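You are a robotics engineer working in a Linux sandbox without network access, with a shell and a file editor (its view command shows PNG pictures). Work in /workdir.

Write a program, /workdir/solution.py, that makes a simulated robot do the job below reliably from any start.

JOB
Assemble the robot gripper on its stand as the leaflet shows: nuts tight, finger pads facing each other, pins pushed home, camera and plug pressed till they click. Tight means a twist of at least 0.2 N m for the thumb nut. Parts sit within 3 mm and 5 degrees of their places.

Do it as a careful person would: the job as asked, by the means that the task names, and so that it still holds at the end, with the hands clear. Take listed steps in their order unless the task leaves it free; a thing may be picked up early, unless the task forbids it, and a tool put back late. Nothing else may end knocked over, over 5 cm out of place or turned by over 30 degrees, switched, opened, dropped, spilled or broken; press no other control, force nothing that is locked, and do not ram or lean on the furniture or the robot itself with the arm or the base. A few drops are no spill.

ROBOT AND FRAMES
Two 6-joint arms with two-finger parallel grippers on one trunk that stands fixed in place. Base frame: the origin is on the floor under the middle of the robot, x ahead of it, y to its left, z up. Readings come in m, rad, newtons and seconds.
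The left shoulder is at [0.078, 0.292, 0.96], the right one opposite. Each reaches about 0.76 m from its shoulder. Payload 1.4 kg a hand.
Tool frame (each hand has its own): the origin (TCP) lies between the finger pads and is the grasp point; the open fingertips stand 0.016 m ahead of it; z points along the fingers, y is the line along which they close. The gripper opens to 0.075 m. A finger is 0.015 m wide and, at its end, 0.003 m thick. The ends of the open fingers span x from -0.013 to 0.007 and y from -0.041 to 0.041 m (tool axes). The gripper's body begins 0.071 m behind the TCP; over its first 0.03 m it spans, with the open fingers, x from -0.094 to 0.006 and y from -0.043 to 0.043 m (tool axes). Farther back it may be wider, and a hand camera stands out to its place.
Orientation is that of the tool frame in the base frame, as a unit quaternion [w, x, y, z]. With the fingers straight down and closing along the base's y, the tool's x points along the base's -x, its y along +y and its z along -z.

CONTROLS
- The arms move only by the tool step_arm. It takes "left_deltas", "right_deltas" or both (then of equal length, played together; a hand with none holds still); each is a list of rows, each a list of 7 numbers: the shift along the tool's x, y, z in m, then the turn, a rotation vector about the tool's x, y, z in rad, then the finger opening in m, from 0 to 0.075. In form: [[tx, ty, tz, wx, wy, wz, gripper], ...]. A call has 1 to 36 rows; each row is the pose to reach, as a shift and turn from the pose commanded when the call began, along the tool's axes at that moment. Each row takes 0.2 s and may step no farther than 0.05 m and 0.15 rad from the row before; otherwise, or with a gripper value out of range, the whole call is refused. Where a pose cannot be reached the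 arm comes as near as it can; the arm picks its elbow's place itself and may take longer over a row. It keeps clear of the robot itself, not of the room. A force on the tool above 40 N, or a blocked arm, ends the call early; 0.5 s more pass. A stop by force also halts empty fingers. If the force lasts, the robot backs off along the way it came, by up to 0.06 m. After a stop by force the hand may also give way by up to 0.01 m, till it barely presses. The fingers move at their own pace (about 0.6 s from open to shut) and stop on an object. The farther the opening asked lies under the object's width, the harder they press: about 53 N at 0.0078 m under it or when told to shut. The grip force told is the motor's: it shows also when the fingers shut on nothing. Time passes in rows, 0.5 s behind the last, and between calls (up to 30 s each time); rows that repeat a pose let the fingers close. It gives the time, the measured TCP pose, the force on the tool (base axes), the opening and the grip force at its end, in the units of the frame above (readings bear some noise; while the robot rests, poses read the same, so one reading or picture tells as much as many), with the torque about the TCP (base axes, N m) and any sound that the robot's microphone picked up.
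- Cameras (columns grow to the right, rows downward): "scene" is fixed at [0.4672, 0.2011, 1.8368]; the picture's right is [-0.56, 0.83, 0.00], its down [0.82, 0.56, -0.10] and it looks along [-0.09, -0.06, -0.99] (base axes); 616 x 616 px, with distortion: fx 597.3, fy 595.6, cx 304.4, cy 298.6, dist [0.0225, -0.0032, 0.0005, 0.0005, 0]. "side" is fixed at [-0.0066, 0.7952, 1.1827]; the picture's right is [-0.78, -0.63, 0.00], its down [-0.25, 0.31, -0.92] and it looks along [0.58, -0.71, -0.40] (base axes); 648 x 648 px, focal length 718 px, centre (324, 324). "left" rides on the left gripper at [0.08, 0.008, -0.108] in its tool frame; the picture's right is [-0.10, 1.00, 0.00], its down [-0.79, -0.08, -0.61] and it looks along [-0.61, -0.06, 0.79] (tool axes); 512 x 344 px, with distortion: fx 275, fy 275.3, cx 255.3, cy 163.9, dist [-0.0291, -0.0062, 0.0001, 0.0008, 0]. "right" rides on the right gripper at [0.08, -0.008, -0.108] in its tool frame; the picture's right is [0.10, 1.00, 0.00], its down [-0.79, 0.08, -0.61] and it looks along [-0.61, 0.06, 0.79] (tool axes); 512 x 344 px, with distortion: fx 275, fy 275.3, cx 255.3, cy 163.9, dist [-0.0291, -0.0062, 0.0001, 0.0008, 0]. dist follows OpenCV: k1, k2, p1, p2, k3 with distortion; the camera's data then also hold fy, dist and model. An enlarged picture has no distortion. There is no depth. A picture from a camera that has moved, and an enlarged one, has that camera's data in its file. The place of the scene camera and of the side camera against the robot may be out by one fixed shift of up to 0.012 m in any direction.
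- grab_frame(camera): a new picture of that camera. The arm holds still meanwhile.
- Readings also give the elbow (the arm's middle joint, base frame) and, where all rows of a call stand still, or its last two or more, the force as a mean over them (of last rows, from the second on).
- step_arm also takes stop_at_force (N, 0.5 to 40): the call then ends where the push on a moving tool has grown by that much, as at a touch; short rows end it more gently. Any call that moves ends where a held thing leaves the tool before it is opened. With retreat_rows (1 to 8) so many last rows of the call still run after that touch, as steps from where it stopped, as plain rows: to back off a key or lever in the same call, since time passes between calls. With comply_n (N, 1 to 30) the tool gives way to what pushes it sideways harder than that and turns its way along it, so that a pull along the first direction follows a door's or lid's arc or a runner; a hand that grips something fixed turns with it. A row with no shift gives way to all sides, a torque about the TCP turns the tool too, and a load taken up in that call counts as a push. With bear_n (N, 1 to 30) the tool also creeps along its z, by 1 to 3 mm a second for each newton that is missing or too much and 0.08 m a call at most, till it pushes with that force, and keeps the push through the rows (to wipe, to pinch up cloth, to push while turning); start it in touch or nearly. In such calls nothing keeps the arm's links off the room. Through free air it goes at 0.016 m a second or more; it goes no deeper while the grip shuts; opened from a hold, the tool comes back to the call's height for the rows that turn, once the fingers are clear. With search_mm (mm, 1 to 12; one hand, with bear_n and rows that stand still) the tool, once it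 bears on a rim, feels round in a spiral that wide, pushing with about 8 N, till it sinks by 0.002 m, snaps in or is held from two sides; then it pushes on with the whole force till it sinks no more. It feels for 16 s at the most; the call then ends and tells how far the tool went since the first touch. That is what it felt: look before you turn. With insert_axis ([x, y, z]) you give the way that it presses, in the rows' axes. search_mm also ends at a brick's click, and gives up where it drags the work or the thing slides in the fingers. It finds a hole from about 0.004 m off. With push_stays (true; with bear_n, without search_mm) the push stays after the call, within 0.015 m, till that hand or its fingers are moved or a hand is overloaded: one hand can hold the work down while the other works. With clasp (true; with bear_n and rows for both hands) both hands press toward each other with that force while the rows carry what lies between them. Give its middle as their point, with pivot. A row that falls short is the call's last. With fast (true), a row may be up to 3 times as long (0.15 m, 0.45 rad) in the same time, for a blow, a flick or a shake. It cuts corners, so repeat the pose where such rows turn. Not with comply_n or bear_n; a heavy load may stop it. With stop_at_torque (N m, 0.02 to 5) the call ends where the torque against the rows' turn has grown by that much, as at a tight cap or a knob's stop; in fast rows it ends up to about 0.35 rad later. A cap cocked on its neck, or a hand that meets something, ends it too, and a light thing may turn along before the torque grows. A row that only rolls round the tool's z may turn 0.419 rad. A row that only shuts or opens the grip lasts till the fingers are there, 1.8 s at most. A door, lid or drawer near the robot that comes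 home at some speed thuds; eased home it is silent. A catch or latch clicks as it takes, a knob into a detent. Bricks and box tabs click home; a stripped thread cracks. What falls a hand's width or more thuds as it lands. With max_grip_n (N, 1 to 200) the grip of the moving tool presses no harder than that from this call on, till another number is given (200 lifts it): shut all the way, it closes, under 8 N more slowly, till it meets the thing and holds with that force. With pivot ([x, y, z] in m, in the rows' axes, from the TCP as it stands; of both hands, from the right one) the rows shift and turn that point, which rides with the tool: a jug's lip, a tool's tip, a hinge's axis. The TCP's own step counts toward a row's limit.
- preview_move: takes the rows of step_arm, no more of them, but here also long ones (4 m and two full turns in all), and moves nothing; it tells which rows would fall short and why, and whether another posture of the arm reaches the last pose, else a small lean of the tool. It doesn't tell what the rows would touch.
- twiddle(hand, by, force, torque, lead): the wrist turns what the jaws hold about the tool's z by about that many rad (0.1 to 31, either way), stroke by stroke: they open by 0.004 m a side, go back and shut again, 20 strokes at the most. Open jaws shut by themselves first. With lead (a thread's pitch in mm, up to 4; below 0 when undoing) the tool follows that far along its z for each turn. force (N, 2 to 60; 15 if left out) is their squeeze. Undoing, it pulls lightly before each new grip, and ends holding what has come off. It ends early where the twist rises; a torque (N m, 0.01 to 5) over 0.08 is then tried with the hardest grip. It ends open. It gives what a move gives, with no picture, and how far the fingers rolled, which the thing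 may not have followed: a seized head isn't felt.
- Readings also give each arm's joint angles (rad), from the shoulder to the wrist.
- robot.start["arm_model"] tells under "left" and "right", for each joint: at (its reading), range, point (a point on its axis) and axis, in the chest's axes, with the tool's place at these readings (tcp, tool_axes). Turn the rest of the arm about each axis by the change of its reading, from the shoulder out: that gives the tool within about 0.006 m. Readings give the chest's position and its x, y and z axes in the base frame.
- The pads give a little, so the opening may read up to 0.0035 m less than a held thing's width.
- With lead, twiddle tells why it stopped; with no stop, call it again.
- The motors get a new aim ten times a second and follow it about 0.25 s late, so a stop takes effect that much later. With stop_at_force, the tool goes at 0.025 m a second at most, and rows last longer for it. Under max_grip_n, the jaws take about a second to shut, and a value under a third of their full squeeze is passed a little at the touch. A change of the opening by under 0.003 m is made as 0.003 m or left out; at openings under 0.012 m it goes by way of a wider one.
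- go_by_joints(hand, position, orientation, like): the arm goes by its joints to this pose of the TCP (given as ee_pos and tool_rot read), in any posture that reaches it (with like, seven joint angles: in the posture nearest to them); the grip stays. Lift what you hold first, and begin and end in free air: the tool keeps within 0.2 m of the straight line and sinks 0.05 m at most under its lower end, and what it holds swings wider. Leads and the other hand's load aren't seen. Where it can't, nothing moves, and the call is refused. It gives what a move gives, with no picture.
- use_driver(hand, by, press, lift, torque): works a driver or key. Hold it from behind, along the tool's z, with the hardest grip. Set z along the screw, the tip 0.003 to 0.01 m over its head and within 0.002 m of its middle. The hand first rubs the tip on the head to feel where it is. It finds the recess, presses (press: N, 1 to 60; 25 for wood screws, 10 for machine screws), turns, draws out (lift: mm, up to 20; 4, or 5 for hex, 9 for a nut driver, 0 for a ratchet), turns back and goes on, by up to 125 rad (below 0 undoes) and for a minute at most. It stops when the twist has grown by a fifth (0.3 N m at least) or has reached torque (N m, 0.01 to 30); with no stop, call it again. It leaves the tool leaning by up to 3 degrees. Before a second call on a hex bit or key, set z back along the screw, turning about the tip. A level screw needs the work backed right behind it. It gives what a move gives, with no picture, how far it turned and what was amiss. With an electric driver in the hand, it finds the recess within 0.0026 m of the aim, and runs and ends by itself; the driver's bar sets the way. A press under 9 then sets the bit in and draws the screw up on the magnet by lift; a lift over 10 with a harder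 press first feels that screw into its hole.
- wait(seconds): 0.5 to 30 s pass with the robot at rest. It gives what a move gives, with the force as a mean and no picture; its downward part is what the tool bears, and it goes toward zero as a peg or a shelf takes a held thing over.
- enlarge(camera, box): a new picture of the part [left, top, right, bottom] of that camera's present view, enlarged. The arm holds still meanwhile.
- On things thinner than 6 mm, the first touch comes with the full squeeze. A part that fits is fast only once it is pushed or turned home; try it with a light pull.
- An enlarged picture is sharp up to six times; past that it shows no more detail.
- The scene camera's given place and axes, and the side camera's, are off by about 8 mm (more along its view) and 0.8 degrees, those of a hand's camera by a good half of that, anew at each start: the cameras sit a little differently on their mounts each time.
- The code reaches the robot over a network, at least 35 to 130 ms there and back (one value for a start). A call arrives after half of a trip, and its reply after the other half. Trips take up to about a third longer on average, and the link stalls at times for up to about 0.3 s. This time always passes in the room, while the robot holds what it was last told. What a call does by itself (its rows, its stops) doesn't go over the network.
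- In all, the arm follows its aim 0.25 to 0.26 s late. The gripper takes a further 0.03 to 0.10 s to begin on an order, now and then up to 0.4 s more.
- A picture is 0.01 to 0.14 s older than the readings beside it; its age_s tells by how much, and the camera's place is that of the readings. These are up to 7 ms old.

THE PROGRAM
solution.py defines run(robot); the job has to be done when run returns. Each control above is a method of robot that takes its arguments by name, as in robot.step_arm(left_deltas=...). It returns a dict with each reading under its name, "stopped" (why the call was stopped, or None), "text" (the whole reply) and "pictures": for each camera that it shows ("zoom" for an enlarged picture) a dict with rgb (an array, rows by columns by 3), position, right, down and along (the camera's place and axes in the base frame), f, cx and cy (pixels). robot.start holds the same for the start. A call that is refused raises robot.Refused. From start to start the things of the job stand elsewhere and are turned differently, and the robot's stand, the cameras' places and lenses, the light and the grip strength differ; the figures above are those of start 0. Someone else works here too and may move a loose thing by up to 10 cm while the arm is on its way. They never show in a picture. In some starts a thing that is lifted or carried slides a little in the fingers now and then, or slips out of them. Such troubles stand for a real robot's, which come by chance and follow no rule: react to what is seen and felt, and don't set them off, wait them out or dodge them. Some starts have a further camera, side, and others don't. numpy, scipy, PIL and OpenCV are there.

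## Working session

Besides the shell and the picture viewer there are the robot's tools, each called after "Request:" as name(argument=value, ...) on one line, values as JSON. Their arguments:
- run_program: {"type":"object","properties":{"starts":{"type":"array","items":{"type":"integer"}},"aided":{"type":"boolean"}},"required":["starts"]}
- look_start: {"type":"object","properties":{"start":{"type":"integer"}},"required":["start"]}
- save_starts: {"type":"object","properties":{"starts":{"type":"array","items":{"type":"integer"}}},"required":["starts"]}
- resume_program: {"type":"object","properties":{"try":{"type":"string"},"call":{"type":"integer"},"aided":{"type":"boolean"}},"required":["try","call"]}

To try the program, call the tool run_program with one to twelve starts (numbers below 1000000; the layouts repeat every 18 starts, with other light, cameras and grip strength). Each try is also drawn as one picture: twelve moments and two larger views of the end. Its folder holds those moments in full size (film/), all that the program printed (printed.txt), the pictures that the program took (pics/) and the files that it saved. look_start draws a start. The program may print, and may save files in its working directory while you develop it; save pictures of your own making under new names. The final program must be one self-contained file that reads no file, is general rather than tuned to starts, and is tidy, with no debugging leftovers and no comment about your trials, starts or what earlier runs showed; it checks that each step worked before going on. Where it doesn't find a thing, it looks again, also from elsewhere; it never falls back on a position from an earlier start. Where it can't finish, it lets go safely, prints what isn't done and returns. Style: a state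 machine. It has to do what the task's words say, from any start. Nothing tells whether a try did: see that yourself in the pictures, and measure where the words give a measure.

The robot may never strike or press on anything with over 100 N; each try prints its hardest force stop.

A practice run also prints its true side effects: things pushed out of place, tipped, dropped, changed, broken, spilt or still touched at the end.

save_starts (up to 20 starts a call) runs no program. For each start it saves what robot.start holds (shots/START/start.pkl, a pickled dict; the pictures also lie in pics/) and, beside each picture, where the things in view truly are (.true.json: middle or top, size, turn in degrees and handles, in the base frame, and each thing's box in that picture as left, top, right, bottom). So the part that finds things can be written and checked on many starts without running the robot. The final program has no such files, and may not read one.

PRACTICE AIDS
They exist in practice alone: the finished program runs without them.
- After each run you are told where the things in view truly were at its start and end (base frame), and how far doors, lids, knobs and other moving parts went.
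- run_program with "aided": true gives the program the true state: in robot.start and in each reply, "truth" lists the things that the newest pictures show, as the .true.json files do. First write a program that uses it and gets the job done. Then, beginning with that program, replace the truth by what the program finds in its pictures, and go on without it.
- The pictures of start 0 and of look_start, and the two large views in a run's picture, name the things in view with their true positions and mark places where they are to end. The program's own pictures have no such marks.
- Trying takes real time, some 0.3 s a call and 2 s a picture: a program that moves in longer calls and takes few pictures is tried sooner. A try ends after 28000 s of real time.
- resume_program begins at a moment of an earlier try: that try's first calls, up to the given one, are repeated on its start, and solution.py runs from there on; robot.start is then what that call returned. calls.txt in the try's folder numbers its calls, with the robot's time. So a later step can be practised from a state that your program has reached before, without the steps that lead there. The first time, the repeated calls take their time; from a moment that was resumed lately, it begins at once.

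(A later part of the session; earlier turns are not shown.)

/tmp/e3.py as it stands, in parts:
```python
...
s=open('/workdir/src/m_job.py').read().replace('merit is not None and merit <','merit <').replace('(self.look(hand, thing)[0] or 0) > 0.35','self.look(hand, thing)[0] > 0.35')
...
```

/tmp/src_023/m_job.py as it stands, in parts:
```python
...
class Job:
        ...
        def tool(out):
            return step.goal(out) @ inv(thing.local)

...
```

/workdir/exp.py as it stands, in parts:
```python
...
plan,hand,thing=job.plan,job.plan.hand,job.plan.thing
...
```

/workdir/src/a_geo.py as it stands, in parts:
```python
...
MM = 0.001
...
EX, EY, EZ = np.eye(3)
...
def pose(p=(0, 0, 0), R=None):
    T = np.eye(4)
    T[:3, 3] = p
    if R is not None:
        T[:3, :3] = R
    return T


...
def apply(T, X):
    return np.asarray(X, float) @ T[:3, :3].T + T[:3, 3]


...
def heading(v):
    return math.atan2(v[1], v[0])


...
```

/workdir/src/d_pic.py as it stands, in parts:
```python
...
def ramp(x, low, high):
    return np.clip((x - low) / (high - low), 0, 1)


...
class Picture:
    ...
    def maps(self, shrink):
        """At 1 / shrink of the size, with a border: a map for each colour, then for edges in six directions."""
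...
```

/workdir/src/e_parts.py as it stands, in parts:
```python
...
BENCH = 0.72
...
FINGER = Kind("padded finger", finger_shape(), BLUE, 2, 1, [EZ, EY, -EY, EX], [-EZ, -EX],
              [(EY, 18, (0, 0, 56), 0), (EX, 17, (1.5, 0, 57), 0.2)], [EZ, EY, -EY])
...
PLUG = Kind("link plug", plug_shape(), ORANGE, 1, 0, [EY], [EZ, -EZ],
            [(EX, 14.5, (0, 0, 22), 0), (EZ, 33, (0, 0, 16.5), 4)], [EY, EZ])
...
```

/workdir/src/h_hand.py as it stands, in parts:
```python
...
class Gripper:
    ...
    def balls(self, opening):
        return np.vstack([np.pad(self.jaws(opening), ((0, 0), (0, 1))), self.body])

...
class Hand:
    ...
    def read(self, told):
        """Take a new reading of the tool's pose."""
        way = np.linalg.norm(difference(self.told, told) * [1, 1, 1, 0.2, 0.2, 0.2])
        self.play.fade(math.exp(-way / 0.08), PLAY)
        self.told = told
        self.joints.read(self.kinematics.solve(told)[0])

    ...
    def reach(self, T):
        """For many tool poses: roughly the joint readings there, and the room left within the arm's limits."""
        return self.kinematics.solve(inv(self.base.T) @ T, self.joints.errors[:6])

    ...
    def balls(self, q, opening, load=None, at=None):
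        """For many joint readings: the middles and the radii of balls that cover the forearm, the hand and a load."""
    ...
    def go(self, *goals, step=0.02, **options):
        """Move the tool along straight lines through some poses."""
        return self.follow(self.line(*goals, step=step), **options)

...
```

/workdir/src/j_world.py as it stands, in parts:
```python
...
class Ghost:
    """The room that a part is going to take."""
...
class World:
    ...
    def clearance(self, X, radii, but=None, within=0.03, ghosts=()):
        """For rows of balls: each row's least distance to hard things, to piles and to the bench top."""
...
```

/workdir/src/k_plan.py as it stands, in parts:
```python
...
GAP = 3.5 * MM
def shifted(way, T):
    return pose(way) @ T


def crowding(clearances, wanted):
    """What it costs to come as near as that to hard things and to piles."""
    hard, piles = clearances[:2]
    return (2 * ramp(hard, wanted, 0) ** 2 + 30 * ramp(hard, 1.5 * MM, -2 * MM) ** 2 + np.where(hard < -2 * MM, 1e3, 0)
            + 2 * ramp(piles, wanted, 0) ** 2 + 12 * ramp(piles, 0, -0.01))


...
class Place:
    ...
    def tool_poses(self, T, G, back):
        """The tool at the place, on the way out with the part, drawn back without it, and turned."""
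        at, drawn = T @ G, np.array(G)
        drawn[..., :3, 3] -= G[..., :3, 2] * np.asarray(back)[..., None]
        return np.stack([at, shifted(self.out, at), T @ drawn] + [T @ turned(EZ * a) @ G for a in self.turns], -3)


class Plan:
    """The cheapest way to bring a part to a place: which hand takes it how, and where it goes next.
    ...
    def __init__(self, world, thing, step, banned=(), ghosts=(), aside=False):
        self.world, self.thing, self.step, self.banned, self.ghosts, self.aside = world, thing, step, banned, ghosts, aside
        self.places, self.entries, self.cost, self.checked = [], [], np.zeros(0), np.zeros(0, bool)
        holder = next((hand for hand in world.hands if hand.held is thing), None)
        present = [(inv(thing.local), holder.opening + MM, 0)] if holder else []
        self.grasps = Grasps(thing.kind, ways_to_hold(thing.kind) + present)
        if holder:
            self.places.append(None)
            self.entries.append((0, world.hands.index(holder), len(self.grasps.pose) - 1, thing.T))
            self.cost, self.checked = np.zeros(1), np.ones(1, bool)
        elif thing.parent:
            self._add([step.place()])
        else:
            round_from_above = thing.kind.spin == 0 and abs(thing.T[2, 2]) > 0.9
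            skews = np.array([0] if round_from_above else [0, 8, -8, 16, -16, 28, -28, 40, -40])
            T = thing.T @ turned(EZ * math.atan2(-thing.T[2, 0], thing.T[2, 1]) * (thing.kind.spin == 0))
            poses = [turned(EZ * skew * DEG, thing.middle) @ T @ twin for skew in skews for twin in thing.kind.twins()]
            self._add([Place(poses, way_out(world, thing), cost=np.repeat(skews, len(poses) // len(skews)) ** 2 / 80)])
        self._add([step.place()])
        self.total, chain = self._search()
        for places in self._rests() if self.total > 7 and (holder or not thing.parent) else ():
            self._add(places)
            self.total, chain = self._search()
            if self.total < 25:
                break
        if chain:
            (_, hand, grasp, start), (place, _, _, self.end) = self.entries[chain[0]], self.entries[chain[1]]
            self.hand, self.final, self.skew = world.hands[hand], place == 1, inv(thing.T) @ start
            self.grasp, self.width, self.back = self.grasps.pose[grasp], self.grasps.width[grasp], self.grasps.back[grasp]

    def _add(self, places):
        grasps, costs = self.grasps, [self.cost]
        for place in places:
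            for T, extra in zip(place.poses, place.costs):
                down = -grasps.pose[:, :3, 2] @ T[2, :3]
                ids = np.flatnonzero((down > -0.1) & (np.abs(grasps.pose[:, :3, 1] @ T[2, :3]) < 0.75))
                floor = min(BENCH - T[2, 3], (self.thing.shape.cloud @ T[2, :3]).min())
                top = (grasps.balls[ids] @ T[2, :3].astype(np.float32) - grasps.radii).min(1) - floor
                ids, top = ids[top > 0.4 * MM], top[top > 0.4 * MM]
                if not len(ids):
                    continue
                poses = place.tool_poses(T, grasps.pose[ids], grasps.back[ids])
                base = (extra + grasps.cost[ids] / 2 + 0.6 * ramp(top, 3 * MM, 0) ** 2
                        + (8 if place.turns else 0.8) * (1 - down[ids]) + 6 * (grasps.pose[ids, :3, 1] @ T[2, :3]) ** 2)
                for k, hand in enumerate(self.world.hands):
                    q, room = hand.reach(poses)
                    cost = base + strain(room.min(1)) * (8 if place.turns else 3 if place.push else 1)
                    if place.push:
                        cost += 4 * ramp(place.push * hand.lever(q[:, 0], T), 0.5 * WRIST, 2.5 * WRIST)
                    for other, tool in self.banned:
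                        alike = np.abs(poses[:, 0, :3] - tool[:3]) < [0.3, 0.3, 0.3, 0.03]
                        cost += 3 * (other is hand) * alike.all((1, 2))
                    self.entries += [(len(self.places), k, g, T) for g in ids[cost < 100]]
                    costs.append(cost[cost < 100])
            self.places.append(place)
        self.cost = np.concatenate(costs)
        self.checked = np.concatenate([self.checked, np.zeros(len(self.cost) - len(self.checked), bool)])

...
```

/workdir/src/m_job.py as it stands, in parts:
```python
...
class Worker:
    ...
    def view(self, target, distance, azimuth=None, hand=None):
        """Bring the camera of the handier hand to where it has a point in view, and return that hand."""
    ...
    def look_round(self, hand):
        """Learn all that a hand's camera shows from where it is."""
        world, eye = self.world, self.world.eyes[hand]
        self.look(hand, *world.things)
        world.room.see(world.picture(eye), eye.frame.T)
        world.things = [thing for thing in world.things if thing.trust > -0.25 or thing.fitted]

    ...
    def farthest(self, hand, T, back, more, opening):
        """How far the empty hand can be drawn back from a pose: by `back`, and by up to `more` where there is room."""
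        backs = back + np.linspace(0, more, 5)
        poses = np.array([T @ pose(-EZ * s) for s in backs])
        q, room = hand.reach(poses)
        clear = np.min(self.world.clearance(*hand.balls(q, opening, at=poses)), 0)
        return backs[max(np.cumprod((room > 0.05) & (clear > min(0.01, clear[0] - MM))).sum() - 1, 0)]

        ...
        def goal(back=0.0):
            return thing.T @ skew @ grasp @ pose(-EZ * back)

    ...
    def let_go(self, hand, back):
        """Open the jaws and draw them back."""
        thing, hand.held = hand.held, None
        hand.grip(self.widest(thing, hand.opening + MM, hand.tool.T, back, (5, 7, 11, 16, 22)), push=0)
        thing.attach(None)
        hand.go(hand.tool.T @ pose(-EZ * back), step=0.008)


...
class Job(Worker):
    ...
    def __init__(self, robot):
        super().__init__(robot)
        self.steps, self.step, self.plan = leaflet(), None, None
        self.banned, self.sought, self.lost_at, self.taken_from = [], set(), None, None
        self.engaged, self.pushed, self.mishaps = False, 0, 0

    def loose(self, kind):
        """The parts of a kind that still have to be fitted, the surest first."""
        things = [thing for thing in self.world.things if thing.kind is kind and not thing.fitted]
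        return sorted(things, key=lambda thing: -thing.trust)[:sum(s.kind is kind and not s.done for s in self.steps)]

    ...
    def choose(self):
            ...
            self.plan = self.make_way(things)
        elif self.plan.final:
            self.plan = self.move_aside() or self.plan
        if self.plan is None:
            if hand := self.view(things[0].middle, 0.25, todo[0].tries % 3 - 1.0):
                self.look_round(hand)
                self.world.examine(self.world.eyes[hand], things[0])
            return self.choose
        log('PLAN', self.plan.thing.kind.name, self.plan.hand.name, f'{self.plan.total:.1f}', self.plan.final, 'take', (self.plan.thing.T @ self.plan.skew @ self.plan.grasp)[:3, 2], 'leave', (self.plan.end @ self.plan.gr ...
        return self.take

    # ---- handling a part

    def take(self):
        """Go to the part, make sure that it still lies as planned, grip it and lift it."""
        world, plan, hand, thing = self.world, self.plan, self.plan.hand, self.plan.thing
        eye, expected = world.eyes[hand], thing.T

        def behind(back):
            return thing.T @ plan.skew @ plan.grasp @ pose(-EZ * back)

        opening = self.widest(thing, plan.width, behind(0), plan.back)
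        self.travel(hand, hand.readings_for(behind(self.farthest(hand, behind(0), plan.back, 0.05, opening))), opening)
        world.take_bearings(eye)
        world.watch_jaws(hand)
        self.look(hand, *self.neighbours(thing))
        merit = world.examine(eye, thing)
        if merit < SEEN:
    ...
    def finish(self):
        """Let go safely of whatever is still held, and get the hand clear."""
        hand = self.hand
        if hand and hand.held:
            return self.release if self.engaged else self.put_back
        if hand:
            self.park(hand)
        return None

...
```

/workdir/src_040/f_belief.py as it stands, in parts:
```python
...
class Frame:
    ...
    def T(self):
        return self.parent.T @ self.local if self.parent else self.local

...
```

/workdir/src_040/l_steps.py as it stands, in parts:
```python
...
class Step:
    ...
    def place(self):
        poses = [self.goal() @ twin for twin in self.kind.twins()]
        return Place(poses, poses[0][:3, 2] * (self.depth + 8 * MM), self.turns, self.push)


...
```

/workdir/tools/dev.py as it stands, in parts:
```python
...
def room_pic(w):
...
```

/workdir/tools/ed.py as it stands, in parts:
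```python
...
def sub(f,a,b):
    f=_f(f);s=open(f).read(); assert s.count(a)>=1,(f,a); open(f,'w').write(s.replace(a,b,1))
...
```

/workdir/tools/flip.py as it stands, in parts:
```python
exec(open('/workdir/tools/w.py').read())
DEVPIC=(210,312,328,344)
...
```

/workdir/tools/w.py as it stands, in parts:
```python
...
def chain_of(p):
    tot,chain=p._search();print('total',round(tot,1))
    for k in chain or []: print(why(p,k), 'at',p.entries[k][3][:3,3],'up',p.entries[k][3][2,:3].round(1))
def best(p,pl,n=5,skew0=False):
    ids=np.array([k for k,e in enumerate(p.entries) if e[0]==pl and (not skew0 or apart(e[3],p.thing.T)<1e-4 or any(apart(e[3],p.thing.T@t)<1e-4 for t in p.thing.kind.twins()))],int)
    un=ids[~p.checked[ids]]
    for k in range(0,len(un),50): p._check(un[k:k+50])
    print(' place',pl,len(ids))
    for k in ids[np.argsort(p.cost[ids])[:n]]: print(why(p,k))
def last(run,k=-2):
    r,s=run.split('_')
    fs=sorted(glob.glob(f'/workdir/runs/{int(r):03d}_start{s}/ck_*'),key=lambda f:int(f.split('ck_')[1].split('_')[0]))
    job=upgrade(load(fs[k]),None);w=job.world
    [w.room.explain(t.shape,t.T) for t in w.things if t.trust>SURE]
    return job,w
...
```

```bash
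cd /workdir; export OMP_NUM_THREADS=1; cp -r src src_041; cat > /tmp/a.py <<'E'
exec(open('/workdir/tools/w.py').read())
for run,k in (('40_80',0),('38_44',0)):
    job,w=last(run,k)
    todo=[s for s in job.steps if not s.done]
    i=[s.kind for s in todo].index(FINGER)+1
    gh=[Ghost(b.kind,b.goal()) for b in todo[:i]]
    for t in job.loose(FINGER):
        print(run,t.middle)
        p=Plan(w,t,todo[i],(),gh);chain_of(p)
        q,room=p.hand.reach(p.places[0].tool_poses(t.T@p.skew,p.grasp,p.back));print(q.round(2),room)
        p=Plan(w,t,todo[i],(),gh,True);chain_of(p)
        q,room=p.hand.reach(p.places[0].tool_poses(t.T@p.skew,p.grasp,p.back));print(q.round(2),room)
E
python3 /tmp/a.py
```

```text
40_80 [0.552 0.08  0.754]
total 4.3
   pl0 left cost 2.5 g 0.7 z [ 0.01  0.   -1.  ] room 0.11 hard 20.0 room pile 131.1 top 50.7 at [0.553 0.081 0.72 ] up [-0.  0.  1.]
   pl1 left cost 1.8 g 0.7 z [-0.  0. -1.] room 0.12 hard 87.9 stand pile 141.0 top 161.0 at [0.478 0.092 0.83 ] up [0. 0. 1.]
[[0.34 1.16 0.79 1.08 1.58 1.8 ]
 [0.34 1.13 0.71 1.2  1.58 1.8 ]
 [0.34 1.13 0.72 1.18 1.58 1.8 ]] [0.151 0.109 0.117]
total 5.3
   pl0 right cost 0.3 g 0.0 z [ 0.23  0.73 -0.64] room 0.25 hard 15.0 stand pile 36.3 top 41.3 at [0.553 0.081 0.72 ] up [-0.  0.  1.]
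   pl9 right cost 2.3 g 0.0 z [-0.38  0.67 -0.64] room 0.24 hard 32.0 camera bracket pile 76.6 top 41.9 at [0.318 0.081 0.72 ] up [0. 0. 1.]
   pl9 left cost 2.1 g 0.2 z [-0.15 -0.09 -0.98] room 0.23 hard 53.7 thumb nut pile 141.0 top 46.2 at [0.318 0.081 0.72 ] up [0. 0. 1.]
   pl1 left cost 0.6 g 0.2 z [ 0.17 -0.   -0.98] room 0.25 hard 76.4 stand pile 141.0 top 156.2 at [0.478 0.092 0.83 ] up [0. 0. 1.]
[[ 0.58  1.16  1.01  0.19  1.08 -0.54]
 [ 0.58  1.1   0.99  0.28  1.08 -0.54]
 [ 0.54  1.    1.21  0.17  1.05 -0.58]] [0.262 0.25  0.36 ]
40_80 [0.455 0.309 0.754]
total 0.7
   pl0 left cost 0.1 g 0.2 z [ 0.14 -0.11 -0.98] room 0.61 hard 51.3 tray pile 141.0 top 46.1 at [0.454 0.308 0.72 ] up [ 0. -0.  1.]
   pl1 left cost 0.6 g 0.2 z [ 0.17 -0.   -0.98] room 0.25 hard 76.4 stand pile 141.0 top 156.2 at [0.478 0.092 0.83 ] up [0. 0. 1.]
[[-0.    0.63  1.8   0.48  1.47 -0.65]
 [-0.    0.56  1.75  0.6   1.47 -0.65]
 [-0.01  0.54  1.78  0.59  1.47 -0.66]] [0.609 0.609 0.608]
total 4.6
   pl0 left cost 0.0 g 0.0 z [ 0.01  0.01 -1.  ] room 0.55 hard 48.1 tray pile 141.0 top 42.9 at [0.454 0.308 0.72 ] up [ 0. -0.  1.]
   pl37 left cost 2.0 g 0.0 z [ 0.  0. -1.] room 0.38 hard 81.1 thumb nut pile 141.0 top 43.0 at [0.318 0.078 0.72 ] up [0. 0. 1.]
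   pl37 right cost 2.3 g 0.0 z [ 0.39  0.66 -0.64] room 0.28 hard 18.8 thumb nut pile 141.0 top 41.9 at [0.318 0.078 0.72 ] up [0. 0. 1.]
   pl1 right cost 0.3 g 0.0 z [ 0.    0.77 -0.64] room 0.25 hard 83.0 stand pile 63.7 top 151.9 at [0.478 0.092 0.83 ] up [0. 0. 1.]
[[-0.11  0.74  1.64  0.66  1.58  0.8 ]
 [-0.11  0.67  1.6   0.77  1.58  0.8 ]
 [-0.11  0.66  1.6   0.78  1.58  0.8 ]] [0.576 0.556 0.554]
38_44 [0.536 0.083 0.754]
total 4.4
   pl0 left cost 2.5 g 0.7 z [ 0.01  0.   -1.  ] room 0.10 hard 22.0 room pile 141.0 top 50.9 at [0.536 0.084 0.72 ] up [-0.  0.  1.]
   pl1 left cost 1.9 g 0.7 z [-0.  0. -1.] room 0.11 hard 87.9 stand pile 141.0 top 161.0 at [0.461 0.095 0.83 ] up [0. 0. 1.]
[[0.35 1.16 0.78 1.09 1.58 1.8 ]
 [0.35 1.13 0.69 1.21 1.58 1.8 ]
 [0.35 1.13 0.71 1.19 1.58 1.8 ]] [0.146 0.101 0.11 ]
total 5.3
   pl0 right cost 0.3 g 0.0 z [ 0.23  0.73 -0.64] room 0.24 hard 15.3 stand pile 81.2 top 41.6 at [0.536 0.084 0.72 ] up [-0.  0.  1.]
   pl9 right cost 2.3 g 0.0 z [-0.38  0.66 -0.64] room 0.24 hard 31.9 camera bracket pile 83.1 top 41.9 at [0.291 0.082 0.72 ] up [0. 0. 1.]
   pl9 left cost 2.1 g 0.2 z [-0.15 -0.09 -0.98] room 0.25 hard 28.0 thumb nut pile 141.0 top 46.2 at [0.291 0.082 0.72 ] up [0. 0. 1.]
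   pl1 left cost 0.6 g 0.2 z [ 0.17  0.   -0.98] room 0.24 hard 76.4 stand pile 141.0 top 156.2 at [0.461 0.095 0.83 ] up [0. 0. 1.]
[[ 0.57  1.17  0.99  0.2   1.08 -0.55]
 [ 0.57  1.11  0.97  0.29  1.08 -0.55]
 [ 0.53  1.01  1.19  0.18  1.05 -0.59]] [0.252 0.241 0.352]
38_44 [0.437 0.312 0.755]
total 0.7
   pl0 left cost 0.1 g 0.2 z [ 0.14 -0.11 -0.98] room 0.61 hard 51.7 tray pile 141.0 top 46.5 at [0.436 0.311 0.72 ] up [0. 0. 1.]
   pl1 left cost 0.6 g 0.2 z [ 0.17  0.   -0.98] room 0.24 hard 76.4 stand pile 141.0 top 156.2 at [0.461 0.095 0.83 ] up [0. 0. 1.]
[[ 0.    0.62  1.79  0.5   1.47 -0.65]
 [ 0.    0.55  1.74  0.61  1.47 -0.65]
 [-0.01  0.54  1.77  0.61  1.47 -0.66]] [0.608 0.608 0.608]
total 4.6
   pl0 left cost 0.0 g 0.0 z [ 0.  0. -1.] room 0.55 hard 48.5 tray pile 141.0 top 43.4 at [0.436 0.311 0.72 ] up [0. 0. 1.]
   pl39 left cost 2.0 g 0.0 z [ 0.  0. -1.] room 0.54 hard 59.0 spacer plate pile 141.0 top 43.0 at [0.302 0.139 0.72 ] up [0. 0. 1.]
   pl39 right cost 2.4 g 0.0 z [ 0.38  0.66 -0.64] room 0.20 hard 10.0 thumb nut pile 141.0 top 41.9 at [0.302 0.139 0.72 ] up [0. 0. 1.]
   pl1 right cost 0.3 g 0.0 z [ 0.    0.77 -0.64] room 0.25 hard 83.0 stand pile 107.2 top 151.8 at [0.461 0.095 0.83 ] up [0. 0. 1.]
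[[-0.1   0.73  1.63  0.68  1.58  0.8 ]
 [-0.1   0.67  1.59  0.78  1.58  0.8 ]
 [-0.1   0.66  1.58  0.8   1.58  0.8 ]] [0.57  0.55  0.547]
```

```bash
cd /workdir; export OMP_NUM_THREADS=1; grep -n "PLAN\|MISHAP" runs/040_start74/log.txt | tail -8 | cut -c1-260; cat runs/041_start92/printed.txt | grep -v "in its seat"; cat runs/041_start93/printed.txt | grep -v "in its seat" | sort | uniq -c
```

```text
1151:[805|1404] PLAN padded finger right 5.2 True take [-0.083  0.634 -0.769] leave [ 0.006  0.64  -0.768] [ 0.49  -0.098  0.831]
1230:[853|1461] PLAN lock pin right 3.1 True take [ 0.493 -0.015 -0.87 ] leave [ 0.503 -0.004 -0.864] [ 0.506 -0.064  0.841]
1335:[917|1532] PLAN lock pin right 3.1 True take [ 0.465  0.165 -0.87 ] leave [ 0.502 -0.003 -0.865] [ 0.505 -0.098  0.841]
1422:[972|1592] PLAN regrip right 4.5 [ 0.646  0.002 -0.763]
1489:[1018|1641] PLAN wrist camera left 6.0 False take [ 0.677 -0.356 -0.645] leave [-0.559 -0.318 -0.766] [0.352 0.068 0.729]
1545:[1055|1687] PLAN wrist camera left 1.3 True take [ 0.437  0.248 -0.865] leave [ 0.499 -0.    -0.867] [ 0.434 -0.081  0.784]
1654:[1123|1782] PLAN link plug right 21.3 True take [-0.243  0.237 -0.941] leave [ 0.938 -0.001 -0.346] [ 0.434 -0.096  0.802]
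1764:[1195|1886] PLAN regrip right 2.3 [ 0.001  0.003 -1.   ]
Mishap in enter: something holds the hand back
Mishap in enter: something holds the hand back
Mishap in enter: something holds the hand back
Mishap in enter: something holds the hand back
Mishap in enter: something holds the hand back
Mishap in take: stopped in row 13 (right hand): the arm was blocked (forearm on something outside); the commanded pose is now the measured one
Mishap in take: something holds the hand back
     39 Mishap in enter: something holds the hand back
      1 Mishap in set_down: the gripper body has shifted in the jaws
      1 Not done: the gripper body is not fitted.
      1 Not done: the link plug is not fitted.
      2 Not done: the lock pin is not fitted.
      2 Not done: the padded finger is not fitted.
      2 Not done: the thumb nut is not fitted.
      1 Not done: the wrist camera is not fitted.
```

View /workdir/runs/041_start92/film.png

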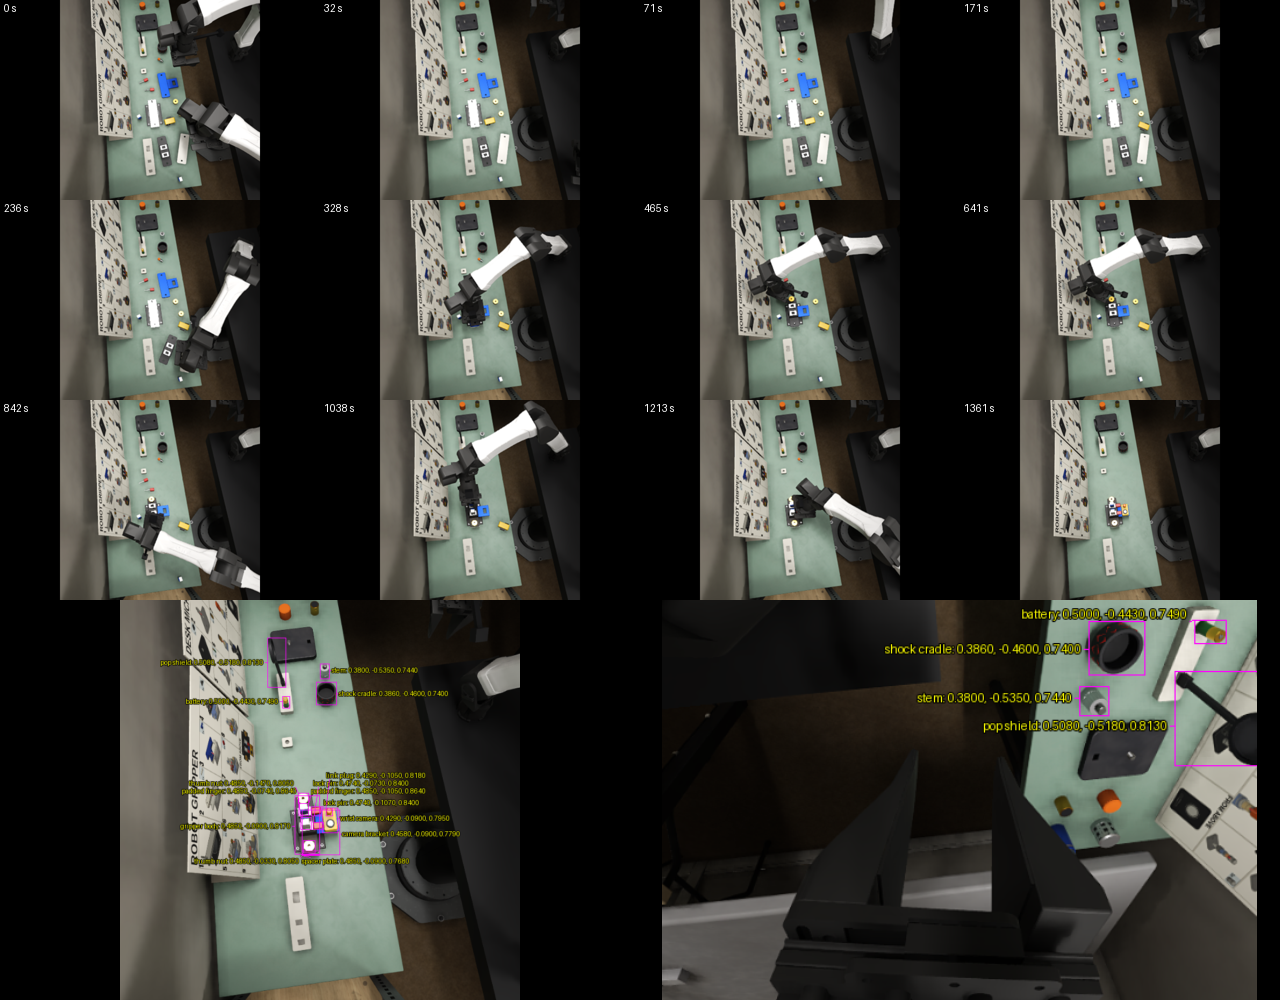

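```bash
cd /workdir; export OMP_NUM_THREADS=1; ls runs/040_start74 | grep ck_ | tr '\n' ' '; sed -n 1654,1690p runs/040_start74/log.txt | cut -c1-190; cat > /tmp/a.py <<'E'
exec(open('/workdir/tools/w.py').read())
job,w=last('40_74',-3)
print([ (s.kind.name) for s in job.steps if not s.done])
step=job.steps[-1];t=job.loose(PLUG)[0];print(t.T)
p=Plan(w,t,step);chain_of(p);best(p,0,8,True)
room_pic(w)
E
python3 /tmp/a.py; grep -n "def room_pic" -A14 tools/dev.py
```

```text
ck_1015_choose.pkl ck_1051_choose.pkl ck_1120_choose.pkl ck_1240_choose.pkl ck_1241_end.pkl ck_164_choose.pkl ck_213_choose.pkl ck_250_choose.pkl ck_288_choose.pkl ck_333_choose.pkl ck_378_choose.pkl ck_389_choose.pkl ck_413_choose.pkl ck_469_choose.pkl ck_609_choose.pkl ck_744_choose.pkl ck_800_choose.pkl ck_851_choose.pkl ck_914_choose.pkl [1123|1782] PLAN link plug right 21.3 True take [-0.243  0.237 -0.941] leave [ 0.938 -0.001 -0.346] [ 0.434 -0.096  0.802]
[1123|1782] STATE take
[1124|1790]    mv l 28 [ 112.2  501.7 -302.4  -32.3    9.9  -95.9   74.2]  F [0.4, -2.4, -2.1] M [0.08, -0.03, 0.04] o 74.2 0.2  stops so far: 1
[1125|1791]    mv r 6 [ 91.2  33.1  -5.2  -4.5   4.4 -38.2  75. ]  F [-1.2, -1.5, -0.3] M [0.06, 0.0, -0.04] o 74.6 0.1  stops so far: 1
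[1125|1791] route 3 7.4
[1126|1793]    mv r 12 [-157.4  140.4  253.2    9.8   25.2  -15.9   54.5]  F [-2.5, 2.3, 3.0] M [-0.23, -0.19, -0.04] o 54.7 0.1  stops so far: 1
[1128|1795]   fit#604 right jaws sup 0.91 like 0.00 shown 258 sur 0 z1.7 d [ 0. -0.  0. -0.  0.  0.] sd 0.1 0.1
[1129|1795]   fit#605 right holder8 sup 0.65 like 0.56 shown 206 sur 4 z4.8 d [-0.5 -0.3 -1.2 -0.1  0.1  0. ] sd 1.0 0.4
[1130|1796] examine link plug 0.33 sur 2 0.39 [-1.5 -0.7  0.   0.2  2.5 -0. ]
[1130|1796]   fit#606 right plug9 sup 0.37 like 0.84 shown 113 sur 2 z3.6 d [-0.4  0.5 -0.2  0.  -0.1  0. ] sd 0.6 0.6
[1131|1797]    mv r 3 [ 4.9 -4.6 60.9  0.3  1.6  0.6 54.5]  F [1.9, 0.1, 1.5] M [-0.01, 0.08, 0.0] o 54.7 0.1  stops so far: 1
[1132|1797]   fit#607 right plug9 sup 0.49 like 0.84 shown 110 sur 2 z4.1 d [ 0.4  0.  -0.5  0.1 -0.1  0.1] sd 0.9 0.6
[1132|1797] servo [-2.4  2.6 -3.6 -0.4 -1.   0.1]
[1133|1798]    mv r 1 [ -3.8   5.  -10.6  -0.8  -2.1  -0.2  54.5]  F [7.4, -3.1, -2.4] M [0.08, 0.05, -0.04] o 54.7 0.2  stops so far: 1
[1134|1799]    mv r 1 [ 0.8 -3.5  1.5 -0.   0.4  0.5 54.5]  F [1.8, -0.6, -1.6] M [0.04, -0.01, 0.02] o 54.7 0.1  stops so far: 1
[1135|1800]   fit#608 right plug9 sup 0.45 like 0.83 shown 109 sur 5 z4.2 d [-0.4 -0.1  0.2  0.  -0.  -0. ] sd 0.6 0.6
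[1135|1800] servo [ 0.9 -0.6 -0.1 -0.   0.  -0.1]
[1136|1801]    mv r 3 [ 3.4  1.1 27.   0.5  0.7 -0.4 54.5]  F [0.2, -1.3, 2.3] M [-0.16, -0.24, -0.04] o 54.7 0.0  stops so far: 1
[1137|1801]   fit#609 right plug9 sup 0.51 like 0.84 shown 113 sur 0 z3.9 d [-0.  -0.1  0.3  0.   0.   0. ] sd 0.7 0.6
[1137|1801] servo [-0.7 -0.9  3.5 -0.1  0.1  0. ]
[1138|1802]    mv r 1 [-1.8 -3.5  3.  -0.2  0.1  0.2 54.5]  F [5.1, -2.6, 2.5] M [-0.17, -0.27, -0.02] o 54.7 0.1  stops so far: 1
[1139|1803]    mv r 1 [ 0.5 -0.4  1.4  0.   0.2  0.  54.5]  F [1.2, -0.1, 3.8] M [-0.22, -0.31, -0.02] o 54.7 0.1  stops so far: 1
[1140|1804]    mv r 1 [ 0.4 -1.1  1.5  0.7 -0.  -0.2 54.5]  F [-4.8, 1.6, 5.5] M [-0.18, -0.24, -0.05] o 54.7 0.0  stops so far: 1
[1141|1805]    mv r 1 [-0.1 -0.9  1.   0.1  0.1  0.5 54.5]  F [3.1, -0.9, 2.8] M [-0.19, -0.27, 0.04] o 54.7 0.1  stops so far: 1
[1142|1805]   fit#610 right plug9 sup 0.47 like 0.80 shown 113 sur 1 z3.9 d [-0.3 -0.1 -0.2  0.  -0.  -0.1] sd 0.6 0.6
[1142|1805] servo [ 1.4 -1.1  3.4  0.4  0.5  0.1]
[1143|1806]    mv r 1 [ 2.5  1.2  1.5  0.4  0.3 -0.4 54.5]  F [2.1, -1.1, 4.5] M [-0.21, -0.41, 0.02] o 54.7 0.1  stops so far: 1
[1144|1807]    mv r 1 [ 0.2 -2.6  0.9  0.1  0.4  0.1 54.5]  F [1.9, -0.6, 7.1] M [-0.3, -0.38, -0.07] o 54.7 0.0  stops so far: 1
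[1145|1808]    mv r 1 [ 0.2  2.2  0.3  0.1 -0.1 -0.1 54.5]  F [0.1, -0.5, 5.9] M [-0.24, -0.39, -0.04] o 54.7 0.4  stops so far: 1
[1146|1809]    mv r 1 [-0.9 -0.9  0.4  0.  -0.   0.2 54.5]  F [-2.4, 0.2, 5.5] M [-0.16, -0.38, 0.01] o 54.7 0.1  stops so far: 1
[1147|1809]   fit#611 right plug9 sup 0.47 like 0.80 shown 113 sur 3 z3.8 d [-0.5 -0.4 -0.2 -0.  -0.1  0. ] sd 0.6 0.6
[1147|1809] servo [ 1.2 -1.   2.9  0.   0.5 -0.1]
[1148|1810]    mv r 1 [ 0.8 -1.8  2.2 -0.4  0.5 -0.1 54.5]  F [2.1, -0.5, 5.9] M [-0.39, -0.58, -0.02] o 54.7 0.0  stops so far: 1
[1149|1811]    mv r 1 [-0.2 -0.6  1.2  0.3 -0.   0.4 54.5]  F [2.1, -1.0, 7.3] M [-0.47, -0.71, 0.03] o 54.7 0.0  stops so far: 1
[1150|1812]    mv r 1 [ 0.3 -1.3  1.   0.2  0.1 -0.3 54.5]  F [1.4, -0.2, 7.4] M [-0.5, -0.68, 0.01] o 54.7 0.2  stops so far: 1
[1151|1813]    mv r 1 [ 2.5  1.3  0.4  0.3  0.4 -0.3 54.5]  F [2.1, -0.8, 6.2] M [-0.32, -0.54, 0.0] o 54.7 0.2  stops so far: 1
[1152|1815]    mv r 3 [-0.3  0.4 -1.  -0.1 -0.1 -0.   0. ]  F [2.17, 2.19, 6.19] M [-0.38, -0.28, 0.3] o 13.4 55.8  stops so far: 1
['link plug']
[[ 0.698 -0.002  0.716  0.402]
 [ 0.716  0.001 -0.698 -0.369]
 [ 0.     1.     0.002  0.727]
 [ 0.     0.     0.     1.   ]]
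total 21.3
   pl0 right cost 14.6 g 0.7 z [-0.24  0.24 -0.94] room 0.32 hard 84.0 holder pile -42.2 top 0.7 at [ 0.402 -0.369  0.727] up [0. 1. 0.]
   pl1 right cost 6.7 g 0.7 z [ 0.94 -0.   -0.35] room 0.28 hard 3.5 wrist camera pile 141.0 top 41.4 at [ 0.434 -0.096  0.802] up [0. 0. 1.]
 place 0 539
   pl0 right cost 12.1 g 1.1 z [ 0.46 -0.45 -0.76] room 0.43 hard 67.2 holder pile -7.6 top 0.8
   pl0 right cost 12.1 g 1.1 z [ 0.46 -0.45 -0.76] room 0.43 hard 67.3 holder pile -7.6 top 0.8
   pl0 right cost 14.4 g 0.7 z [ 0. -0. -1.] room 0.60 hard 98.8 holder pile -39.6 top 2.1
   pl0 right cost 14.4 g 0.7 z [ 0. -0. -1.] room 0.60 hard 98.8 holder pile -39.6 top 2.1
   pl0 right cost 14.5 g 0.7 z [-0.12  0.12 -0.99] room 0.48 hard 95.0 holder pile -46.7 top 1.3
   pl0 right cost 14.5 g 0.7 z [ 0.13 -0.12 -0.98] room 0.60 hard 95.9 holder pile -34.0 top 1.2
   pl0 right cost 14.5 g 0.7 z [-0.12  0.12 -0.99] room 0.48 hard 95.0 holder pile -46.7 top 1.3
   pl0 right cost 14.5 g 1.1 z [ 0. -0. -1.] room 0.60 hard 98.1 holder pile -39.6 top 3.6
51:def room_pic(w):
52-    r=w.room;r._build();tb,tp=r.maps;low,high=r.low,r.high
53-    h=((tp[:,:,:r.air.shape[2]]==0)*np.arange(1,r.air.shape[2]+1)).max(2)
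54-    h=cv2.resize(h.astype(np.uint8),r.floor.shape[::-1],interpolation=cv2.INTER_NEAREST)
55-    im=np.zeros(r.floor.shape+(3,),np.uint8);im[r.floor]=(60,110,70);im[tb<=0]=(200,200,200)
56-    im[h>0]=cv2.applyColorMap((h*9).astype(np.uint8),cv2.COLORMAP_JET)[...,::-1][h>0]
57-    f=lambda X:((X[...,:2]-r.LOW[:2])/r.CELL).astype(int)
58-    for t in w.things:
59-        a=f(apply(inv(r.T)@t.T,t.shape.cloud)).clip(0,np.array(im.shape[:2])-1);im[a[:,0],a[:,1]]=(255,255,0) if t.trust>0.1 else (255,0,255)
60-    a,b=f(low),f(high);cv2.rectangle(im,(int(a[1]),int(a[0])),(int(b[1]),int(b[0])),(255,255,255))
61-    return np.ascontiguousarray(im.transpose(1,0,2)[::-1])
62-def why(p,k):
63-    place,hand,grasp,T=p.entries[k];w=p.world;h=w.hands[hand];g=p.grasps
64-    poses=p.places[place].tool_poses(T,g.pose[grasp],g.back[grasp]);q,room=h.reach(poses)
65-    X,r=h.balls(q,g.width[grasp]+2*GAP,at=poses);c=w.clearance(X,r,p.thing)
```

```bash
cd /workdir; export OMP_NUM_THREADS=1; cat > /tmp/a.py <<'E'
exec(open('/workdir/tools/w.py').read())
job,w=last('40_74',-3)
im=room_pic(w);im=cv2.resize(im,None,fx=1.8,fy=1.8,interpolation=cv2.INTER_NEAREST)
cv2.imwrite('/workdir/v/a.png',im[...,::-1])
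r=w.room;tp=r.maps[1];S=np.argwhere(tp==0);X=apply(r.T,r.LOW+(S+0.5)*r.VOXEL)
for z in np.arange(0.72,0.94,0.016):
    m=(X[:,2]>=z)&(X[:,2]<z+0.016)&(X[:,1]>-0.62)&(X[:,1]<-0.3)
    if m.any(): print(round(z,3),m.sum(),X[m,:2].min(0),X[m,:2].max(0))
E
python3 /tmp/a.py; ls runs/040_start74/pics | head -3; ls runs/040_start74/film
```

```text
0.72 489 [ 0.364 -0.614] [ 0.54  -0.414]
0.736 515 [ 0.364 -0.614] [ 0.54  -0.413]
0.752 451 [ 0.364 -0.606] [ 0.54  -0.406]
0.768 310 [ 0.372 -0.598] [ 0.54  -0.405]
0.784 224 [ 0.373 -0.59 ] [ 0.54  -0.405]
0.8 264 [ 0.381 -0.582] [ 0.54  -0.397]
0.816 286 [ 0.381 -0.574] [ 0.54  -0.389]
0.832 286 [ 0.381 -0.566] [ 0.54  -0.382]
0.848 300 [ 0.389 -0.558] [ 0.54  -0.381]
0.864 279 [ 0.389 -0.542] [ 0.54  -0.373]
0.88 268 [ 0.389 -0.534] [ 0.532 -0.366]
0.896 214 [ 0.397 -0.526] [ 0.532 -0.366]
0.912 180 [ 0.397 -0.518] [ 0.532 -0.373]
000_left.json
000_left.png
000_right.json
00_0s.png
01_29s.png
02_77s.png
03_145s.png
04_232s.png
05_304s.png
06_474s.png
07_654s.png
08_811s.png
09_957s.png
10_1181s.png
11_1322s.png
```

View /workdir/v/a.png

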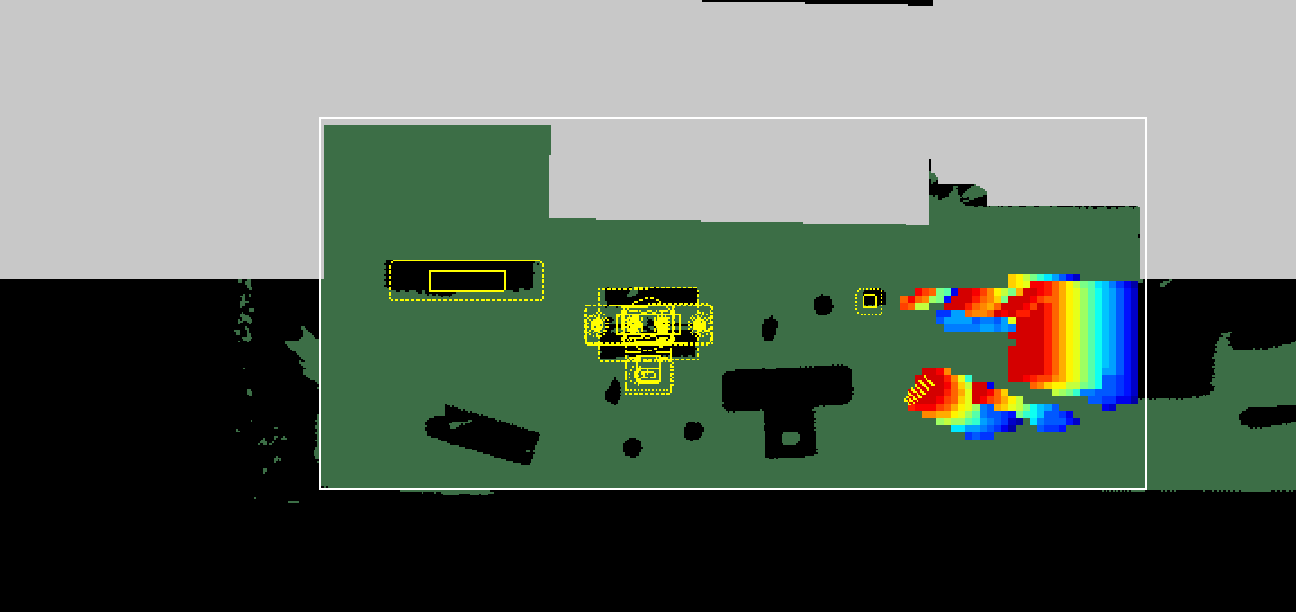

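```bash
cd /workdir; export OMP_NUM_THREADS=1; cat > /tmp/e.py <<'E'
exec(open('/workdir/tools/ed.py').read())
sub('k_plan',"+ 2 * ramp(piles, wanted, 0) ** 2 + 12 * ramp(piles, 0, -0.01))","+ 2 * ramp(piles, wanted, 0) ** 2 + 12 * ramp(piles, 0, -0.01) + 10 * ramp(piles, -0.01, -0.05))")
sub('k_plan',"""                    if place.push:
                        cost += 4""","""                    cost += 8 * ramp(q[..., 2].min(1) - hand.kinematics.crook, 0.55, 0.33) ** 2
                    if place.push:
                        cost += 4""")
sub('k_plan',"self.total > 7 and","self.total > 6 and")
sub('m_job',"""        return backs[max(np.cumprod((room > 0.05) & (clear > min(0.01, clear[0] - MM))).sum() - 1, 0)]""",
"""        fine = (room > np.clip(room[0] - 0.005, 0.05, 0.12)) & (clear > min(0.01, clear[0] - MM))
        return backs[max(np.cumprod(fine).sum() - 1, 0)]""")
sub('m_job',"""        self.banned, self.sought, self.lost_at, self.taken_from = [], set(), None, None""","""        self.banned, self.sought, self.scouted, self.lost_at, self.taken_from = [], set(), [], None, None""")
sub('m_job',"""self.plan.end[:3, 3])
        return self.take
""","""self.plan.end[:3, 3])
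        return self.scout if self.near_unknown(self.plan) else self.take

    def near_unknown(self, plan):
        \"\"\"Whether the hand would take a part close to a pile that has not been seen from all sides yet.\"\"\"
        hand, thing = plan.hand, plan.thing
        poses = np.array([thing.T @ plan.skew @ plan.grasp @ pose(-EZ * back) for back in (0, plan.back)])
        piles = self.world.clearance(*hand.balls(hand.reach(poses)[0], plan.width + 2 * GAP, at=poses), thing)[1]
        return piles.min() < 4 * MM and all(np.linalg.norm(spot - thing.middle) > 0.05 for spot in self.scouted)

    def scout(self):
        \"\"\"Look at the surroundings of a part from three sides, to learn what really stands there.\"\"\"
        spot = self.plan.thing.middle
        self.scouted.append(spot)
        for turn in (0, -1.2, 1.2):
            if hand := self.view(spot + EZ * 0.06, 0.33, heading(self.world.room.T[:3, 1]) + turn):
                self.look_round(hand)
        return self.choose
""")
sub('m_job',"""        if hand and hand.held:
            return self.release if self.engaged else self.put_back
        if hand:""","""        if hand and hand.held and self.mishaps < 35:
            return self.release if self.engaged else self.put_back
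        if hand and hand.held:
            height = apply(hand.held.T, hand.held.shape.cloud)[:, 2].min() - BENCH
            hand.go(shifted(-EZ * height, hand.tool.T), step=0.005, push=0, stop_at_force=8)
            self.let_go(hand, 0.04)
        if hand:""")
E
python3 /tmp/e.py; sed -n 60,111p src/z_dev.py; cat tools/ed.py
```

```text
    f = _fit(s, eye, frame, shape, blockers)
    name = frame.kind.name.split()[-1] + str(s.things.index(frame) if frame in s.things else '') if hasattr(frame, 'kind') else 'jaws'
    if f is not None:
        if DEV.get('rec') and name != 'jaws' and f.support > 0.25: pickle.dump((frame.kind.name, f.picture.raw, f.picture.f, f.picture.centre, f.picture.table, f.M, frame.doubt(eye.frame), blockers, eye.name, frame.parent is not None), open('fits.pkl', 'ab'))
        overlay(f, eye.name + '_' + name); d = difference(M0, f.M)
        log(f"  fit#{DEV['n']} {eye.name} {name} sup {f.support:.2f} like {f.likeness:.2f} shown {f.shown*1e3:.0f} sur {f.surprise:.0f} z{f.picture.f/eye.lens.f:.1f} d", (d * [1e3, 1e3, 1e3, 57.3, 57.3, 57.3]).round(1), f"sd {np.linalg.norm(sd[:3])*1e3:.1f} {np.linalg.norm(sd[3:])*57.3:.1f}")
    return f
World.fit = fit_logged
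_cand = World.candidates
def cand_logged(s, eye, kinds, *a, **k):
    out = _cand(s, eye, kinds, *a, **k)
    log('cand', eye.name, ' | '.join(f"{kd.name.split()[-1]} {m:.2f} {apply(T, kd.middle)[:2]}" for m, kd, T in out[:6]))
    return out
World.candidates = cand_logged
_send = Hand.send
def send_logged(s, aims, *a, **k):
    before = s.aim, s.q
    r = _send(s, aims, *a, **k)
    pickle.dump(dict(hand=s.name, before=before, aims=np.array(aims), q=s.q, sag=s.sag, W=np.r_[s.force @ s.told[:3, :3], 0, 0, 0], J=s.kinematics.jacobian(s.q), stop=r['stopped'], call=DEV['calls'], o=s.opening), open('moves.pkl', 'ab'))
    return r
Hand.send = send_logged
def off(A, B): return (difference(A, B) * [1e3, 1e3, 1e3, 57.3, 57.3, 57.3]).round(1)
def report(job):
    for t in job.world.things: log(t.kind.name, t.middle, f"yaw {heading(t.T[:3,0])/DEG:.1f} up", t.T[2, :3].round(2), f"trust {t.trust:.2f}")
    for h in job.world.hands: log(h.name, 'off', h.joints.errors[:6] / DEG, 'tool', difference(pose(), h.tool.local)[:3] / MM, 'cam', difference(h.mount, h.camera.local)[:3] / MM)
def STATE(job, state):
    if state.__name__ in ('choose',): save_state(job, state.__name__)
    log('STATE', state.__name__)
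    return None if DEV.get('until', lambda j, s: False)(job, state) else state()
def drive(job, state, until=lambda job, state: False):
    while state and not until(job, state):
        if state.__name__ in ('choose', 'bring'): save_state(job, state.__name__)
        log('STATE', state.__name__); state = state()
    save_state(job, 'end')
def resume(run, calls, robot):
    return upgrade(load_state(glob.glob(f'/workdir/runs/{run:03d}_*/ck_{calls}_*')[0], robot), robot)
def upgrade(job, robot):
    job.robot = robot
    for s, n in zip(job.steps, leaflet()):
        s.seat, s.depth, s.push, s.turns, s.lead, s.clicks, s.slack = n.seat, n.depth, n.push, n.turns, n.lead, n.clicks, n.slack
        for k, v in vars(n).items(): vars(s).setdefault(k, v)
    for h in job.world.hands: vars(h).setdefault('clicks', 0); h.kinematics.range[0, 1] = 1.25; h.kinematics.range[2, 0] = 0.39
    if job.world.room and not hasattr(job.world.room, 'leaflet'): job.world.room.shaded = np.zeros_like(job.world.room.floor); job.world.room.leaflet = job.world.room._leaflet()
    for t in job.world.things: vars(t).setdefault('explained', np.zeros(3))
    for k, v in dict(banned=[], sought=set(), lost_at=None, taken_from=None, engaged=False, mishaps=0).items(): vars(job).setdefault(k, v)
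    return job
def run(robot):
    robot = Counting(robot)
    try:
        exec(open('/workdir/exp.py').read(), {**globals(), 'robot': robot})
    except Exception:
        traceback.print_exc(file=LOG); print(traceback.format_exc()[-600:])
def _f(f): return '/workdir/src/'+f+('' if f.endswith('.py') else '.py')
def sub(f,a,b):
    f=_f(f);s=open(f).read(); assert s.count(a)>=1,(f,a); open(f,'w').write(s.replace(a,b,1))
def between(f,a,b,new):
    f=_f(f);s=open(f).read(); i=s.index(a); j=s.index(b,i) if b else len(s); open(f,'w').write(s[:i]+new+s[j:])
```

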